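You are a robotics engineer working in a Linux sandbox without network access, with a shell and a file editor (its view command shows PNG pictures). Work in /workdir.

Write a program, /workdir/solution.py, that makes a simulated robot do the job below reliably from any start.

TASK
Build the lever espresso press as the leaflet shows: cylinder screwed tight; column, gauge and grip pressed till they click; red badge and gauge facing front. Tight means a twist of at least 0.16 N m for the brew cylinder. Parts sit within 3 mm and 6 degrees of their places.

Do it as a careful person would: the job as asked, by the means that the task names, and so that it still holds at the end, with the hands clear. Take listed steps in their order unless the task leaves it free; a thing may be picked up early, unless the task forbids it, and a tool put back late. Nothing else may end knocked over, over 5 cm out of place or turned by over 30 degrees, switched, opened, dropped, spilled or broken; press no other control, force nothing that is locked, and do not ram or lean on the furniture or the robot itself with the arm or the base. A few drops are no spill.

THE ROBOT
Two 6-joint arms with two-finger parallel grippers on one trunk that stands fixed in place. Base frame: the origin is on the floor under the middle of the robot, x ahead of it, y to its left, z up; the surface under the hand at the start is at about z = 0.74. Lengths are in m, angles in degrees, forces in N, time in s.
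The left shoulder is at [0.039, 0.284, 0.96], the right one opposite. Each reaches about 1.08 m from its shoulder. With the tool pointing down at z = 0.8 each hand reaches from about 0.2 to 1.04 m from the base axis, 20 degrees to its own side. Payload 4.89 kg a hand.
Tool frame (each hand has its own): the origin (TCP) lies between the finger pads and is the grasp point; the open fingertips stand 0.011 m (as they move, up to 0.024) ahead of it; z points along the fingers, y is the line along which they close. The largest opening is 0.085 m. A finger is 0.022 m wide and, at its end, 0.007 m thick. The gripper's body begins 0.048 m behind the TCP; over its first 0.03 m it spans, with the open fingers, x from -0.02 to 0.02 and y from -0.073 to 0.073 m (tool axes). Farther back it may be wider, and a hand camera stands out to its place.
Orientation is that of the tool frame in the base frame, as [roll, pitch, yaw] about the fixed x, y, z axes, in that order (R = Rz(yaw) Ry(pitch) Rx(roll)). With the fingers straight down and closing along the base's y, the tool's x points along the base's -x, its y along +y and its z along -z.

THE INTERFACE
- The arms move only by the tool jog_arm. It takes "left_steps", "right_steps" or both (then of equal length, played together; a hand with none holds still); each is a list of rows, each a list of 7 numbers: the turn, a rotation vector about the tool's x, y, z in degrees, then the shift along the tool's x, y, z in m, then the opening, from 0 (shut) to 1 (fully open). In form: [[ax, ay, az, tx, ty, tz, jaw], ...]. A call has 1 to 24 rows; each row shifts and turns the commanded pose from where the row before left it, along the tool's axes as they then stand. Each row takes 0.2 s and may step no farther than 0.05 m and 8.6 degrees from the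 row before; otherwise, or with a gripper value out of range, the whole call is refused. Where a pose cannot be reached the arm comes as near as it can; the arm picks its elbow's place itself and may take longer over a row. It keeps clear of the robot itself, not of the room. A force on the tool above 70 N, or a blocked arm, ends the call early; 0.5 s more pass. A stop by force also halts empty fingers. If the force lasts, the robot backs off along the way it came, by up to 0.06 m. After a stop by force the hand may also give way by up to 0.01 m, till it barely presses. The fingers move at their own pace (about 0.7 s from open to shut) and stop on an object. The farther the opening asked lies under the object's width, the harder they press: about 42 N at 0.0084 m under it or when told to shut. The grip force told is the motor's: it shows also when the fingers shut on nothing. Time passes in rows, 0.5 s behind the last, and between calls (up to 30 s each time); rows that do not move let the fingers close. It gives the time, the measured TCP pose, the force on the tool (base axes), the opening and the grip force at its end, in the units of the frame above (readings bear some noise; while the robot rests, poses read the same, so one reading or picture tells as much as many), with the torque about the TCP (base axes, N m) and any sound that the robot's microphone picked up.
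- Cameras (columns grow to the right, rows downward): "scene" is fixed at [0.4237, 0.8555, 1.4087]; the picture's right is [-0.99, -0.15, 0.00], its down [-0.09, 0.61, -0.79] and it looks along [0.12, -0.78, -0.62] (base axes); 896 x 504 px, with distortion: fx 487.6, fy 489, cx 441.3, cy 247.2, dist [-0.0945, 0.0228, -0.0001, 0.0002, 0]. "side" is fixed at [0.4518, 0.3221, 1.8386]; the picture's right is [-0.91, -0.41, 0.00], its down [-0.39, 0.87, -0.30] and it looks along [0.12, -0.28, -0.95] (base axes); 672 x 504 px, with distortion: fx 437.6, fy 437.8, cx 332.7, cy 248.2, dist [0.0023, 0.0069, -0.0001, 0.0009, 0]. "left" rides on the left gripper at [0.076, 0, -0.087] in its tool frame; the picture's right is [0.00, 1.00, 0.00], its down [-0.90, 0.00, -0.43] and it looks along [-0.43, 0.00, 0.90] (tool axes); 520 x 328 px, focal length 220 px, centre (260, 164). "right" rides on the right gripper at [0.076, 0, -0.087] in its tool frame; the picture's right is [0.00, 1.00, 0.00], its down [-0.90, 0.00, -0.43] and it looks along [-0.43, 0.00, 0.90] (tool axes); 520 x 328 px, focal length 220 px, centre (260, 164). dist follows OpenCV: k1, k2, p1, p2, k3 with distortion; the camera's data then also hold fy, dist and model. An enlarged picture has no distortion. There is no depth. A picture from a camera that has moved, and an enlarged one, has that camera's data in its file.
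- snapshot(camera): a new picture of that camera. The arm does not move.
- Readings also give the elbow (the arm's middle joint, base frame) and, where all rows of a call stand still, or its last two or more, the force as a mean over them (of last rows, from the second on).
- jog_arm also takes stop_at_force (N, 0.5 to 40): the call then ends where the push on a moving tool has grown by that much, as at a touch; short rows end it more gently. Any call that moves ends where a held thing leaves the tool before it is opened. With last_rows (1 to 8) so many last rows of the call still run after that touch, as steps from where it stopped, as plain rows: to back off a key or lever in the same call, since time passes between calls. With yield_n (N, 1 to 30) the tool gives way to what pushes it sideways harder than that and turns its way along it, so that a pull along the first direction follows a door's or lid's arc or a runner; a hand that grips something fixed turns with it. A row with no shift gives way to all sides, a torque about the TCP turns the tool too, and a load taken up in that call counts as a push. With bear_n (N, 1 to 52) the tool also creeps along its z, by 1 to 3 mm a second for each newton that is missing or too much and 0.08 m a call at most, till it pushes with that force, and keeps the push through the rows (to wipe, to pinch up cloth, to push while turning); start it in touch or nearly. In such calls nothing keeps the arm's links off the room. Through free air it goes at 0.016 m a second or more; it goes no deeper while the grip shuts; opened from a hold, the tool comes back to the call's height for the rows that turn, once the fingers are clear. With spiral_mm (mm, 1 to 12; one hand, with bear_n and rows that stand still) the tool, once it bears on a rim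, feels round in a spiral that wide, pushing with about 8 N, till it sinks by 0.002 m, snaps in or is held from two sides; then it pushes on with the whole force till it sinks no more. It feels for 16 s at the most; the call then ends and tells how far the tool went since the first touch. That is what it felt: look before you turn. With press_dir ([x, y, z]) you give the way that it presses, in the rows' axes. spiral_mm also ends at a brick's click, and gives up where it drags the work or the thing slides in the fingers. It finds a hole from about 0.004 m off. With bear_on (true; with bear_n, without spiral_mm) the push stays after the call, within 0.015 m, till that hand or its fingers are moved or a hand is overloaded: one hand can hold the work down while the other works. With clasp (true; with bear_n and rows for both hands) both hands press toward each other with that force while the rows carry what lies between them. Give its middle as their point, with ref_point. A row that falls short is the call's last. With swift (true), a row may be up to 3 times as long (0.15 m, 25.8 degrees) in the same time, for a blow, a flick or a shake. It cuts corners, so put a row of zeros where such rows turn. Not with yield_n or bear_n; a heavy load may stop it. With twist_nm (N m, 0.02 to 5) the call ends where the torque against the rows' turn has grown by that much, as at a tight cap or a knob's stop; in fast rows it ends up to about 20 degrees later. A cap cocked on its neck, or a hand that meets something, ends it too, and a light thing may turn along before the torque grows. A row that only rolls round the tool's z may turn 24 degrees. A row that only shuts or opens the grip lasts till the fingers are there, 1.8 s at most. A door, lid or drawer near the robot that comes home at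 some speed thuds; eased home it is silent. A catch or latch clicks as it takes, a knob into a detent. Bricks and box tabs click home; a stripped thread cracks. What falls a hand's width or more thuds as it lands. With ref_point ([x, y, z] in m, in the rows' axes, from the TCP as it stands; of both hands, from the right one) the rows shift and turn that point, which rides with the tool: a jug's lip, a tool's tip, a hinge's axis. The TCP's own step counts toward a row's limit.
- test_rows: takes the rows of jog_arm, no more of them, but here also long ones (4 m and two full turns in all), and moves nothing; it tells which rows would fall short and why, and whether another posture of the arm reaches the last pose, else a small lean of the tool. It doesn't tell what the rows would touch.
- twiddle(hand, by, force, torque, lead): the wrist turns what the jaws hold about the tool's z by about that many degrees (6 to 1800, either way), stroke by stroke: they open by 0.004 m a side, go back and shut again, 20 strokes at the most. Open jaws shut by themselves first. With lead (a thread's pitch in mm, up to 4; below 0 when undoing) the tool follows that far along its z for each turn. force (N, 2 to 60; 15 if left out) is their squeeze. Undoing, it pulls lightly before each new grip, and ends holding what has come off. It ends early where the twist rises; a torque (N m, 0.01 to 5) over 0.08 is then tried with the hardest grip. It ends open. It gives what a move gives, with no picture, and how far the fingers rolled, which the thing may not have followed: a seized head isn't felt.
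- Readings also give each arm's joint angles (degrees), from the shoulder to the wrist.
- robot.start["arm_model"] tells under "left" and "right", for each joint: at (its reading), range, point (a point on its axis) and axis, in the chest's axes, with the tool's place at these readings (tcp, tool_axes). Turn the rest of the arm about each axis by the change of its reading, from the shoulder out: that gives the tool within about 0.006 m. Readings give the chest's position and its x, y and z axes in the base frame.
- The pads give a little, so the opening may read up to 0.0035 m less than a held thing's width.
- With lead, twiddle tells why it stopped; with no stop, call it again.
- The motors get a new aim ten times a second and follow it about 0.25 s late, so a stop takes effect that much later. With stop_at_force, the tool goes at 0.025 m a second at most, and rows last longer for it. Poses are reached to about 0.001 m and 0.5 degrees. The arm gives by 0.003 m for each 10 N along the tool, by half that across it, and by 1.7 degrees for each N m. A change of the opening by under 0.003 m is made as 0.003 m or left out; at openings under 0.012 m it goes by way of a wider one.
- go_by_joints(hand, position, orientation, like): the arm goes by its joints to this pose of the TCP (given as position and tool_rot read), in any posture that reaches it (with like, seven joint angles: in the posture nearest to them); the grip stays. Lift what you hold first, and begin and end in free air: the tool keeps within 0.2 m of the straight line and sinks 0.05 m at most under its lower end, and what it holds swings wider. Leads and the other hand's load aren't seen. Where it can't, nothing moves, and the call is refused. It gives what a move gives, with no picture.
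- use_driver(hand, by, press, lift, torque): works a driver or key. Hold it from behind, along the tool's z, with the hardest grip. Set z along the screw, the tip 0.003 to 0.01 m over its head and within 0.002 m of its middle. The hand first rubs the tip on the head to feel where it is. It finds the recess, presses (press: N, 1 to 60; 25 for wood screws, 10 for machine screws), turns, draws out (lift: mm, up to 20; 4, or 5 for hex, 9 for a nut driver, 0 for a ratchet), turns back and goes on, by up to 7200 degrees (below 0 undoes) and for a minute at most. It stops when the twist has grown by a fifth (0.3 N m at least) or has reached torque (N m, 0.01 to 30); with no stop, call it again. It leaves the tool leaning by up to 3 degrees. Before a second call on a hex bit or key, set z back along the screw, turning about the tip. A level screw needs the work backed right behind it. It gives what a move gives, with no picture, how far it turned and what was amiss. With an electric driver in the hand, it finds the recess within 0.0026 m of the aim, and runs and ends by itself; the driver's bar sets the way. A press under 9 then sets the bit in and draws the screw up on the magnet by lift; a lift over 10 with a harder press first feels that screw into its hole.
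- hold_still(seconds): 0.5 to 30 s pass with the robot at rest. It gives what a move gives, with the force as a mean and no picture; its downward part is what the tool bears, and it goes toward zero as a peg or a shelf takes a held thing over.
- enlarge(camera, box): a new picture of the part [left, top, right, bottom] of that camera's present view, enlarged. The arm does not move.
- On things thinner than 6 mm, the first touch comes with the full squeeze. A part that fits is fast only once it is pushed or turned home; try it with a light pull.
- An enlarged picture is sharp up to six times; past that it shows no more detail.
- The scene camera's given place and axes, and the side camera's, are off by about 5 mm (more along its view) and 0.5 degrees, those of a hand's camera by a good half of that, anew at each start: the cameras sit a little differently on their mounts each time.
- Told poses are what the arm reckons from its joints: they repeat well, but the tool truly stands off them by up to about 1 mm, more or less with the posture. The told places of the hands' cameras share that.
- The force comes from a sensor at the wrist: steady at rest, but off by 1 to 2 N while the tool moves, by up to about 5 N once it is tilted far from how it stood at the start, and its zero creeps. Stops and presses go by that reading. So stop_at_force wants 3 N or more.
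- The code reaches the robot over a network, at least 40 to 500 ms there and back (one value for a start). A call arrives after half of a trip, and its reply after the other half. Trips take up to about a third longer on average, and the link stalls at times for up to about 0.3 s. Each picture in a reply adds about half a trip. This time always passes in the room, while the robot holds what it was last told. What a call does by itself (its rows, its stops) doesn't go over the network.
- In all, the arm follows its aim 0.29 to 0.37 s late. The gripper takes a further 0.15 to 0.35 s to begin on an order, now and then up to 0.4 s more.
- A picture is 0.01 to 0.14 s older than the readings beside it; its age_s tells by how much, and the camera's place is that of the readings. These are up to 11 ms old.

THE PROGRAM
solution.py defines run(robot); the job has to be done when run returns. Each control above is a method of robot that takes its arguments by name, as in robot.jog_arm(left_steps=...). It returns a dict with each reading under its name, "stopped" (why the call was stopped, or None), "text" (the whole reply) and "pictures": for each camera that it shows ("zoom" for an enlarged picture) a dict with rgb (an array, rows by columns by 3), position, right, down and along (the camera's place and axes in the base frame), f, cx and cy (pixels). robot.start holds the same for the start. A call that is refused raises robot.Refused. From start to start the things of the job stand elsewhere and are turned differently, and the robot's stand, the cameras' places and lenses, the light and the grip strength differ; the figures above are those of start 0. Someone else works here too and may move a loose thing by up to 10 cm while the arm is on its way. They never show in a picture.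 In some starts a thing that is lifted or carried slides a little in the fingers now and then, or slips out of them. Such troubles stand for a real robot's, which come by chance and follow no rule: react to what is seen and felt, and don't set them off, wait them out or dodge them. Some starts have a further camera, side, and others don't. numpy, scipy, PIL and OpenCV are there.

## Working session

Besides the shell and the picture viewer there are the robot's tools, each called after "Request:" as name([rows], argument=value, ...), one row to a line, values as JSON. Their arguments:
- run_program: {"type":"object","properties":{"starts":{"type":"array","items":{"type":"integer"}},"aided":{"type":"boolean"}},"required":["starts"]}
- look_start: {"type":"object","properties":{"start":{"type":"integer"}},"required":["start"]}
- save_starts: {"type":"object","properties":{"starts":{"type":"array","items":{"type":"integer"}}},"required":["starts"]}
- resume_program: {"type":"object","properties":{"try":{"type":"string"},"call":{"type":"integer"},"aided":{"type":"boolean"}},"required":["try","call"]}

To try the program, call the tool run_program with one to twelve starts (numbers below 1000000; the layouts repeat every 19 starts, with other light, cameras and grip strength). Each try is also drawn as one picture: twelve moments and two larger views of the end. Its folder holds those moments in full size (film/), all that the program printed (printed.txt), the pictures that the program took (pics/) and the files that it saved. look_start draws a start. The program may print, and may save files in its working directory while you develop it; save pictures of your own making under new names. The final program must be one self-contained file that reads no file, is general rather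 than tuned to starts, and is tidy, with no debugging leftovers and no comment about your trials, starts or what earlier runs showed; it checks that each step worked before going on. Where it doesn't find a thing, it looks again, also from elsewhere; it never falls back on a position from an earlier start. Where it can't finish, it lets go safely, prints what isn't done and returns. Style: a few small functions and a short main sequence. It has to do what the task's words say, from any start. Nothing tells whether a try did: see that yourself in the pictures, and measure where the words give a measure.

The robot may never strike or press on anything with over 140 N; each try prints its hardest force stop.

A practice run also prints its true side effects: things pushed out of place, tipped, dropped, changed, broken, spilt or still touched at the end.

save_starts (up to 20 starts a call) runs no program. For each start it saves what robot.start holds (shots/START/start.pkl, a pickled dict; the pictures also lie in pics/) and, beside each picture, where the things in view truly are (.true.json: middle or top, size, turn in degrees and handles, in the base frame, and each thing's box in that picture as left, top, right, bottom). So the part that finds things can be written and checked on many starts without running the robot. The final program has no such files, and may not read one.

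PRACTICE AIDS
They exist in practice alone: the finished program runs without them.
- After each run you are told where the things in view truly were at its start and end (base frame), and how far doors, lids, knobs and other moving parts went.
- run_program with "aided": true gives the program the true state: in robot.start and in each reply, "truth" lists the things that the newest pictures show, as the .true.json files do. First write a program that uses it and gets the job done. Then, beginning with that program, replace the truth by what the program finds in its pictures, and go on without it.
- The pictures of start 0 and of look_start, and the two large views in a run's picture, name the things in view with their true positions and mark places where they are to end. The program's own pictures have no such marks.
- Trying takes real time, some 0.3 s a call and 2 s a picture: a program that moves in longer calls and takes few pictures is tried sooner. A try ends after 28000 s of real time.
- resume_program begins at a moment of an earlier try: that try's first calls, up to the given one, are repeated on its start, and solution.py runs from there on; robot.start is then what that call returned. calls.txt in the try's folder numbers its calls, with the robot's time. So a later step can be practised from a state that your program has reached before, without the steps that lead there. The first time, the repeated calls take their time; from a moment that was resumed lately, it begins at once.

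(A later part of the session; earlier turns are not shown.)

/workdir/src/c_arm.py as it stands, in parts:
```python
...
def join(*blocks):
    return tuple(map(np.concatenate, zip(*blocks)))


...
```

```bash
cd /workdir && python3 - <<'P'
import re,glob,collections,numpy as np
S=collections.defaultdict(list)
for f in glob.glob('runs/03[1-4]_*/printed.txt'):
    for l in open(f):
        m=re.match(r'\[(\d+)\] (\w+): (pre-grasp|inspect|line up|check) \[?([\d. ]+)',l)
        if m:
            v=[float(x) for x in m[4].split()]
            S[m[3],m[2]].append((min(v[:2]) if m[3] in('line up','check') else v[0],f[5:16],m[1]))
for k in sorted(S):
    if k[0]!='inspect' or 1:
        s=sorted(S[k]); print(k,len(s),' '.join(f'{a:.2f}' for a,_,_ in s[:6]),s[0][1:] if s[0][0]<.5 else '')
P
```

```text
('check', 'arm') 14 0.60 0.63 0.64 0.64 0.67 0.67 
('check', 'basket') 13 0.62 0.69 0.72 0.73 0.73 0.76 
('check', 'beaker') 14 0.61 0.63 0.64 0.64 0.65 0.66 
('check', 'column') 14 0.68 0.69 0.71 0.71 0.73 0.74 
('check', 'cylinder') 13 0.64 0.66 0.67 0.69 0.71 0.72 
('check', 'gauge') 13 0.59 0.63 0.64 0.64 0.64 0.67 
('check', 'grate') 14 0.49 0.63 0.65 0.65 0.66 0.72 ('034_start46', '161')
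('check', 'grip') 13 0.60 0.62 0.62 0.62 0.67 0.67 
('check', 'lever') 14 0.64 0.67 0.68 0.68 0.69 0.69 
('check', 'pan') 14 0.54 0.55 0.56 0.56 0.57 0.57 
('check', 'pin') 13 0.60 0.65 0.69 0.70 0.70 0.72 
('check', 'piston') 13 0.51 0.65 0.65 0.66 0.68 0.68 
('check', 'plate') 13 0.61 0.68 0.70 0.70 0.71 0.72 
('check', 'review') 13 0.47 0.48 0.52 0.54 0.55 0.55 ('031_start33', '830')
('check', 'sleeve') 13 0.55 0.60 0.61 0.62 0.64 0.65 
('inspect', 'arm') 17 0.65 0.67 0.68 0.69 0.69 0.70 
('inspect', 'basket') 30 0.60 0.60 0.61 0.61 0.61 0.61 
('inspect', 'beaker') 17 0.60 0.60 0.70 0.70 0.73 0.75 
('inspect', 'column') 17 0.68 0.69 0.70 0.70 0.71 0.71 
('inspect', 'cylinder') 13 0.75 0.76 0.76 0.78 0.81 0.82 
('inspect', 'explore') 21 0.21 0.23 0.26 0.39 0.43 0.60 ('034_start47', '101')
('inspect', 'foot') 38 0.15 0.60 0.61 0.61 0.63 0.63 ('031_start31', '96')
('inspect', 'gauge') 15 0.67 0.67 0.68 0.68 0.71 0.72 
('inspect', 'grate') 19 0.62 0.66 0.74 0.79 0.80 0.80 
('inspect', 'grip') 18 0.39 0.67 0.68 0.69 0.72 0.73 ('034_start46', '760')
('inspect', 'lever') 18 0.61 0.65 0.67 0.67 0.68 0.69 
('inspect', 'pan') 18 0.55 0.56 0.58 0.59 0.63 0.68 
('inspect', 'pin') 14 0.50 0.51 0.53 0.67 0.67 0.68 
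('inspect', 'piston') 13 0.64 0.67 0.69 0.72 0.74 0.74 
('inspect', 'plate') 13 0.79 0.80 0.81 0.81 0.82 0.83 
('inspect', 'sleeve') 16 0.62 0.72 0.72 0.76 0.76 0.77 
('line up', 'arm') 28 0.60 0.64 0.66 0.67 0.67 0.70 
('line up', 'basket') 56 0.54 0.57 0.57 0.57 0.58 0.58 
('line up', 'beaker') 28 0.57 0.59 0.60 0.61 0.62 0.64 
('line up', 'column') 29 0.36 0.67 0.69 0.70 0.72 0.73 ('031_start33', '240')
('line up', 'cylinder') 26 0.64 0.65 0.71 0.73 0.73 0.73 
('line up', 'gauge') 26 0.64 0.66 0.66 0.66 0.67 0.68 
('line up', 'grate') 30 0.59 0.64 0.65 0.66 0.66 0.67 
('line up', 'grip') 26 0.49 0.52 0.64 0.65 0.65 0.67 ('034_start46', '797')
('line up', 'lever') 28 0.67 0.67 0.67 0.68 0.68 0.69 
('line up', 'pan') 28 0.47 0.48 0.48 0.52 0.53 0.53 ('033_start40', '129')
('line up', 'pin') 26 0.57 0.58 0.61 0.61 0.61 0.61 
('line up', 'piston') 26 0.63 0.64 0.65 0.65 0.65 0.65 
('line up', 'plate') 26 0.62 0.63 0.63 0.64 0.66 0.66 
('line up', 'sleeve') 26 0.62 0.64 0.65 0.65 0.67 0.67 
('pre-grasp', 'arm') 15 0.02 0.68 0.72 0.76 0.78 0.79 ('034_start47', '350')
('pre-grasp', 'basket') 19 0.03 0.60 0.65 0.66 0.66 0.66 ('031_start35', '328')
('pre-grasp', 'beaker') 15 0.07 0.54 0.64 0.65 0.66 0.67 ('032_start36', '171')
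('pre-grasp', 'column') 21 0.58 0.63 0.65 0.70 0.77 0.77 
('pre-grasp', 'cylinder') 13 0.67 0.67 0.68 0.69 0.71 0.73 
('pre-grasp', 'foot') 18 0.69 0.71 0.75 0.77 0.78 0.78 
('pre-grasp', 'gauge') 26 0.61 0.61 0.62 0.63 0.63 0.64 
('pre-grasp', 'grate') 15 0.75 0.78 0.78 0.79 0.79 0.79 
('pre-grasp', 'grip') 14 0.45 0.60 0.61 0.65 0.68 0.71 ('034_start46', '742')
('pre-grasp', 'lever') 15 0.01 0.73 0.76 0.78 0.84 0.85 ('031_start33', '651')
('pre-grasp', 'pan') 15 0.56 0.57 0.59 0.60 0.61 0.65 
('pre-grasp', 'pin') 13 0.58 0.62 0.62 0.63 0.63 0.65 
('pre-grasp', 'piston') 15 0.56 0.63 0.64 0.66 0.66 0.67 
('pre-grasp', 'plate') 13 0.68 0.68 0.69 0.69 0.70 0.70 
('pre-grasp', 'sleeve') 14 0.71 0.72 0.72 0.72 0.74 0.75 
```

```bash
cd /workdir && wc -l src/* && cat dev/final.sh
```

```text
  179 src/a_geo.py
   87 src/b_parts.py
  233 src/c_arm.py
  188 src/d_vision.py
  355 src/e_search.py
  311 src/f_plan.py
  131 src/g_look.py
  327 src/h_act.py
   68 src/i_main.py
 1879 total
#!/bin/bash
# the program without the development lines
cd /workdir; cat src/*.py | grep -v '  #D$' | sed 's/#F //' > solution.py; python3 -m pyflakes solution.py 2>/dev/null; python3 -c "import ast;ast.parse(open('solution.py').read())"; wc -l solution.py
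```

```bash
cd /workdir && cat src/a_geo.py src/b_parts.py
```

```text
from collections import Counter, namedtuple
from contextlib import suppress
from functools import cached_property, lru_cache
from itertools import product, takewhile

import cv2
import numpy as np
from scipy.ndimage import grey_dilation
from scipy.spatial import KDTree
from scipy.spatial.transform import Rotation

MM = 0.001
X, Y, Z = np.eye(3)
inv, norm = np.linalg.inv, np.linalg.norm


class Trouble(Exception):
    """A step did not work out."""


class NotFound(Trouble):
    """A part did not show, in spite of a search of the whole table."""


def cheapest(options, surcharge):
    """The (cost, option) that is least once each option's surcharge is added; the option is None if none will do."""
    best = np.inf, None
    for cost, option in sorted(options, key=lambda o: o[0]):
        if cost >= best[0]:
            break
        best = min(best, (cost + surcharge(option), option), key=lambda o: o[0])
    return best


# ---------------------------------------------------------------- geometry

def unit(v):
    v = np.asarray(v, float)
    return v / (norm(v, axis=-1, keepdims=True) + 1e-12)


def pose(at=(0, 0, 0), rot=np.eye(3)):
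    T = np.eye(4)
    T[:3, :3], T[:3, 3] = rot, at
    return T


def shift(x=0.0, y=0.0, z=0.0):
    """A shift given in mm."""
    return pose(np.array([x, y, z]) * MM)


def turn(axis, degrees):
    return pose(rot=Rotation.from_rotvec(unit(axis) * degrees, degrees=True).as_matrix())


def twist(v, centre=np.zeros(3)):
    """A turn by the rotation vector v[:3] about centre, then a shift by v[3:]."""
    return pose(centre + v[3:], Rotation.from_rotvec(v[:3]).as_matrix()) @ pose(-centre)


def frame(at, y, z):
    """The pose with this z axis whose y axis is nearest to y."""
    x = unit(np.cross(y, z))
    return pose(at, np.column_stack([x, np.cross(unit(z), x), unit(z)]))


def apply(T, points):
    return np.asarray(points) @ T[:3, :3].T + T[:3, 3]


def angle(a, b):
    return np.degrees(np.arccos(np.clip(unit(a) @ unit(b), -1, 1)))


def gap(A, B):
    """Distance (m) and angle (degrees) between two poses."""
    return norm((A - B)[:3, 3]), np.degrees(np.arccos(np.clip(((A * B)[:3, :3].sum() - 1) / 2, -1, 1)))


def loft(colour, rings, at=(0, 0, 0), axis=Z, corner=0):
    """A solid through round (radius, z) or square (half x, half y, z) rings in mm: up outside, down inside."""
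    rings, place = np.array(rings) * MM, shift(*at) @ pose(rot=np.roll(np.eye(3), np.argmax(axis) + 1, 0))
    is_round, half = rings.shape[1] == 2, rings[:, None, :-1]
    if is_round:
        a = np.linspace(0, 2 * np.pi, 40, endpoint=False)
        section = half * np.column_stack([np.cos(a), np.sin(a)])
    else:
        arc = (0, 30, 60, 90) if corner else (0,)
        a = np.radians(np.add.outer((0, 90, 180, 270), arc)).ravel()
        signs = np.repeat([(1, 1), (-1, 1), (-1, -1), (1, -1)], len(arc), 0)
        radius = np.maximum(corner * MM + half - half.max(0), 0)
        section = (half - radius) * signs + radius * np.column_stack([np.cos(a), np.sin(a)])
    grid = np.dstack([section, np.broadcast_to(rings[:, -1:], section.shape[:2])])
    blocks = []
    for low, high in zip(rings, rings[1:]):
        a, b = np.maximum(low, high)[[0, -2]]
        if high[-1] > low[-1]:
            centre = place @ pose(Z * (low[-1] + high[-1]) / 2)
            blocks.append((centre, (a, b, (high[-1] - low[-1]) / 2, a * is_round)))
    return colour, apply(place, grid), blocks


def box(colour, a, b, z0, z1, at=(0, 0, 0)):
    return loft(colour, [(0, 0, z0), (a, b, z0), (a, b, z1), (0, 0, z1)], at)


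def slab(colour, a, b, height, r, *inside):
    """A box with rounded edges; with rings for its inside, a tray."""
    arc = [(r - r * np.cos(t), r - r * np.sin(t)) for t in np.radians((90, 60, 30, 0))]
    rings = [(a - d, b - d, h) for d, h in arc] + [(a - d, b - d, height - h) for d, h in arc[::-1]]
    return loft(colour, [(0, 0, 0), *rings, *(inside or [(0, 0, height)])], corner=r)


def rod(colour, profile, at=(0, 0, 0), axis=Z):
    return loft(colour, [(0, profile[0][1]), *profile, (0, profile[-1][1])], at, axis)


class Shape:
    """Solids as triangles (to hide things), edge and skin samples (to be seen) and blocks (to keep clear of)."""

    def __init__(self, *solids, spacing=2.03 * MM):
        tris, colours, edges = [], [], []
        for colour, v, _ in solids:
            nxt, up = np.roll(v, -1, 1), np.roll(v, -1, 0)
            far = np.roll(up, -1, 1)
            n = unit(np.round(np.cross(far - v, up - nxt) / MM ** 2, 7))
            tris += [np.stack(c, 2).reshape(-1, 3, 3) for c in ((v, nxt, far), (v, far, up))]
            colours += [colour] * 2 * len(tris[-1])
            edges += [np.stack(e, 2).reshape(-1, 4, 3) for e in
                      ((v, nxt, n, np.roll(n, 1, 0)), (v, up, n, np.roll(n, 1, 1)))]
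        self.sample_faces(np.concatenate(tris), np.array(colours), 3 * spacing)
        self.sample_edges(*np.concatenate(edges).transpose(1, 0, 2), spacing)
        self.frames, self.sizes = map(np.array, zip(*(block for solid in solids for block in solid[2])))
        self.middle = (self.points.min(0) + self.points.max(0)) / 2
        self.radius = norm(self.points - self.middle, axis=1).max()
        self.hull = np.vstack([self.skin, self.points[::3]])

    def sample_faces(self, tris, colours, spacing):
        normals = np.cross(tris[:, 1] - tris[:, 0], tris[:, 2] - tris[:, 0])
        area, random = norm(normals, axis=1) / 2, np.random.default_rng(0)
        k = random.choice(len(tris), max(300, int(area.sum() / spacing ** 2)), p=area / area.sum())
        self.skin = np.einsum('ij,ijk->ik', random.dirichlet((1, 1, 1), len(k)), tris[k])
        self.tris, self.normals, self.colours = tris[area > 1e-10], unit(normals[k]), colours[k]

    def sample_edges(self, a, b, n1, n2, spacing):
        length, bend = norm(b - a, axis=1), (n1 * n2).sum(1)
        count = np.ceil(length / spacing - 1e-6).astype(int) * (n1.any(1) & n2.any(1) & (bend < 0.99999))
        k = np.repeat(np.arange(len(a)), count)
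        along = (np.arange(len(k)) - np.repeat(np.cumsum(count) - count, count) + 0.5) / count[k]
        self.points, self.tangents = a[k] + (b - a)[k] * along[:, None], unit(b - a)[k]
        self.n1, self.n2, self.sharp, self.weights = n1[k], n2[k], bend[k] < 0.8, length[k] / count[k] / spacing

    def edges(self, T, tris):
        """The edge samples that show with the shape at T, among these triangles, in the camera's frame."""
        ray = self.points - inv(T)[:3, 3]
        k = np.flatnonzero(self.sharp | ((ray * self.n1).sum(1) * (ray * self.n2).sum(1) < 0))
        return k[in_sight(apply(T, self.points[k]), tris)]


def in_sight(points, tris):
    """Which points are hidden by none of the triangles, seen from the origin."""
    a, b, c = tris.transpose(1, 0, 2)
    det = (a * np.cross(b, c)).sum(1)
    rays, corners = (p[..., :2] / np.maximum(p[..., 2:], MM) for p in (points, tris))
    near = (det < -1e-14) & (corners.max(1) > rays.min(0)).all(1) & (corners.min(1) < rays.max(0)).all(1)
    a, b, c, ends = a[near], b[near], c[near], (points - 0.3 * MM * unit(points)).astype(np.float32)
    u, v, w = (ends @ (np.cross(p, q).T / det[near]).astype(np.float32) for p, q in ((b, c), (c, a), (a, b)))
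    return ~((u >= 0) & (v >= 0) & (w >= 0) & (u + v + w > 1)).any(1)


def distances(points, frames, sizes):
    """Distance of each point from each block (half x, half y, half z, corner radius); below 0 inside."""
    p = np.abs(frames[:, :3, :3].transpose(0, 2, 1) @ (points.T - frames[:, :3, 3:])) - sizes[:, :3, None]
    rounding = sizes[:, 3:]

    def corner(a, b):
        return np.sqrt(np.maximum(a, 0) ** 2 + np.maximum(b, 0) ** 2) + np.minimum(np.maximum(a, b), 0)
    return corner(corner(p[:, 0] + rounding, p[:, 1] + rounding) - rounding, p[:, 2])


# ---------------------------------------------------------------- the things (mm; x right, y back, z up as built)

TABLE, BOARD = 0.74, 0.749
SHAPES = {
    'foot': Shape(slab('green', 60, 92.5, 18, 4),
                  loft('green', [(23.2, 21.2, 18), (23.2, 21.2, 50), (15.3, 13.3, 50), (15.3, 13.3, 18)], (0, 57.5, 0)),
                  loft('green', [(31.4, 43.5, 18), (31.4, 43.5, 22.7), (28.9, 40.9, 22.7), (28.9, 40.9, 18)], (0, -17.5, 0))),
    'pan': Shape(slab('black', 28, 40, 16, 1, (25.6, 37.7, 16), (25.6, 37.7, 2.2), (0, 0, 2.2))),
    'grate': Shape(*[box('steel', 27.8, 2.35, 5.1, 9, (0, 9.375 * i, 0)) for i in range(-4, 5)],
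                   *[box('steel', 1.4, 35.5, 0, 5.1, (x, 0, 0)) for x in (-22.7, 22.7)]),
    'beaker': Shape(rod('yellow', [(18.1, 0), (20.7, 3.7), (26, 15.4), (26, 50.3), (23, 50.3), (23, 15.4), (17, 3.8)])),
    'column': Shape(box('steel', 14.9, 12.8, 0, 186), box('black', 19.8, 17.8, 86, 93.8),
                    *[box('steel', 4.3, 12.8, 186, 210, (x, 0, 0)) for x in (-10.6, 10.6)],
                    box('steel', 6.3, 1.4, 186, 210, (0, 11.4, 0)), box('red', 9, 0.3, 48, 76, (0, -13, 0)),
                    *[rod('black', [(3.3, x - 4.3), (3.3, x + 4.3)], (0, 0, 198), X) for x in (-10.6, 10.6)]),
    'arm': Shape(loft('green', [(21.1, 19.2, 0), (21.1, 19.2, 34), (15.3, 13.3, 34), (15.3, 13.3, 0)], (0, 75, 0)),
                 loft('green', [(32.5, 0), (32.5, 20), (29.7, 20), (29.7, 13.2), (21.4, 13.2), (21.4, 0)]),
                 box('green', 11.8, 13, 0, 13.9, (0, 43, 0)), box('green', 17, 7.8, 0, 10.7, (47.7, 0, 0)),
                 loft('brass', [(8, 10.7), (8, 20), (4.2, 20), (3.3, 10.7)], (56, 0, 0))),
    'basket': Shape(rod('steel', [(20.6, 0), (20.6, 22), (24.7, 22), (24.7, 31), (18, 31), (18, 4)])),
    'plate': Shape(rod('brass', [(16.7, 0), (16.7, 5), (23.6, 5), (23.6, 9)])),
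    'cylinder': Shape(loft('copper', [(28.7, 0), (28.7, 17), (25.6, 17), (25.6, 55), (24.6, 56), (20.6, 56),
                                      (19.6, 55), (19.6, 0)])),
    'sleeve': Shape(loft('black', [(29.5, 0), (29.5, 30), (26.1, 30), (26.1, 0)])),
    'piston': Shape(rod('black', [(19.1, 0), (19.1, 13), (7.4, 13), (7.4, 64), (6.5, 65)]),
                    *[loft('red', [(19.15, z), (19.15, z + 2.2)]) for z in (3.2, 7.4)]),
    'gauge': Shape(rod('steel', [(2.9, 0), (2.9, 8), (7, 8), (7, 20)]),
                   rod('steel', [(19.1, -9), (20.1, -8), (20.1, 8), (19.1, 9)], (0, 0, 38), Y)),
    'lever': Shape(box('steel', 5.8, 9.6, 0, 119.5), rod('steel', [(4.85, 119.5), (4.85, 157), (4, 158)]),
                   rod('black', [(3.3, -5.8), (3.3, 5.8)], (0, 0, 9.5), X)),
    'pin': Shape(rod('brass', [(8.9, 0), (8.9, 15.5)]), rod('steel', [(3, 15.5), (3, 42.6), (2.2, 43.4)])),
    'grip': Shape(rod('brown', [(5.4, 39), (5.8, 0), (12.9, 0), (12.9, 75), (10.3, 79.4)])),
    'frame board': Shape(box('board', 130, 140, 0, 9),
                         loft('board', [(21, 19, 9), (21, 19, 34), (15.5, 13.5, 34), (15.5, 13.5, 9)], (-80, 75, 0)),
                         spacing=4 * MM),
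    'lever board': Shape(box('board', 130, 140, 0, 9),
                         loft('board', [(9.5, 9), (9.5, 19), (3.3, 19), (3.3, 9)], (88.5, -2, 0)),
                         *[box('board', length, 1.3, 9, 12, (x, 110.5 + side * y, 0))
                           for x, y, length in ((72, 10.7, 9), (-63, 13.8, 36)) for side in (-1, 1)], spacing=4 * MM),
}
# What is only kept clear of: the table with the walls and shelf round it, and the leaning sheet.
BULK = {
    'table': Shape(box('wall', 50, 900, -700, 900, (650, 0, 0)), box('wall', 900, 50, -700, 900, (0, 450, 0)),
                   box('wall', 900, 150, 660, 900, (0, 260, 0)), box('wall', 900, 400, -30, 0), spacing=0.1),
    'leaflet': Shape(*[box('paper', 220, 104 - 0.28 * z, z, z + 25, (0, 98 + 0.28 * z, 0)) for z in range(0, 275, 25)],
                     spacing=0.1),
}
BOARDS = ('frame board', 'lever board')  # from left to right
ROUND = ('beaker', 'basket', 'plate', 'cylinder', 'sleeve', 'piston', 'pin', 'grip')
TWOFOLD = ('pan', 'grate', 'lever')
# Which of its axes may point up while a thing lies loose, in the order in which the things are sought.
RESTS = {'foot': [Z], 'arm': [Z, Y / 6 - Z, X, -X - Y / 2], 'beaker': [Z, Y, -Z], 'cylinder': [Z, Y - Z / 12, -Z],
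         'column': [Y, -Y, X, -X], 'grate': [Z, -Z], 'pan': [Z, -Z, X], 'grip': [Y, Z, -Z], 'lever': [Y, X],
         'basket': [Z, Y + Z / 6, -Z], 'sleeve': [Z, Y], 'plate': [Z, -Z], 'piston': [Z, Y - Z / 5],
         'gauge': [Y, -Y, X + Z / 2, -Z], 'pin': [Y, Z]}
# The dial and the badge: what tells the front of these two parts from their back.
FACES = {'gauge': np.array([(x, -9.1, 38 + z) for x, z in np.mgrid[-17:17:0.7, -17:17:0.7].reshape(2, -1).T
                            if np.hypot(x, z) < 17]),
         'column': np.mgrid[-6:6:0.5, -13.4:-13, 52:72:0.5].reshape(3, -1).T}
LETTERING = np.linspace((-22, -77, 18), (22, -77, 18), 12) * MM  # on the foot
# Mean and spread of log(red / green), log(blue / green) and log brightness, against the table's.
COLOURS = {'wood': (0.09, -0.04, 0.1, 0.04, 0.05, 0.25), 'board': (-0.17, 0.23, 0.15, 0.03, 0.04, 0.25),
           'steel': (-0.09, 0.18, 0.45, 0.05, 0.06, 0.45), 'black': (-0.08, 0.18, -0.75, 0.07, 0.07, 0.3),
           'green': (-0.5, -0.02, -0.1, 0.16, 0.1, 0.4), 'yellow': (0.07, -0.9, 0.05, 0.1, 0.45, 0.4),
           'brass': (0.1, -0.65, 0.15, 0.13, 0.2, 0.5), 'brown': (0.23, -0.05, -0.35, 0.08, 0.1, 0.3),
           'copper': (0.4, -0.2, -0.25, 0.15, 0.15, 0.5), 'red': (0.8, -0.1, -0.6, 0.33, 0.25, 0.55),
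           'floor': (0.02, 0.02, -0.45, 0.03, 0.04, 0.4)}


def fingertip(width):
    """How far (mm) the fingertips stand ahead of the tool's origin at this opening (mm)."""
    return np.sqrt(57.15 ** 2 - (width / 2 - 5) ** 2) - 32


@lru_cache(None)
def gripper(width):
    tip, w = fingertip(width), width / 2
    fingers = [solid for s in (-1, 1) for solid in (
        box('black', 11, 3.5, tip - 37.5, tip, (0, s * (w + 3.5), 0)),
        box('black', 8, 3, tip - 40, tip - 7, (0, s * (w + 10), 0)),
        box('black', 15, 16, -50, tip - 39, (0, s * (w + 17), 0)),
        box('black', 15, 15, -60, tip - 52, (0, s * (43 + width / 5), 0)))]
    return Shape(*fingers, box('black', 21, 65 + width / 7, -100, -49), rod('black', [(42, -200), (42, -100)]),
                 box('black', 14, 17, -124, -82, (-43, 0, 0)), box('black', 32, 18, -122, -80, (69, 0, 0)),
                 spacing=3.1 * MM)
```

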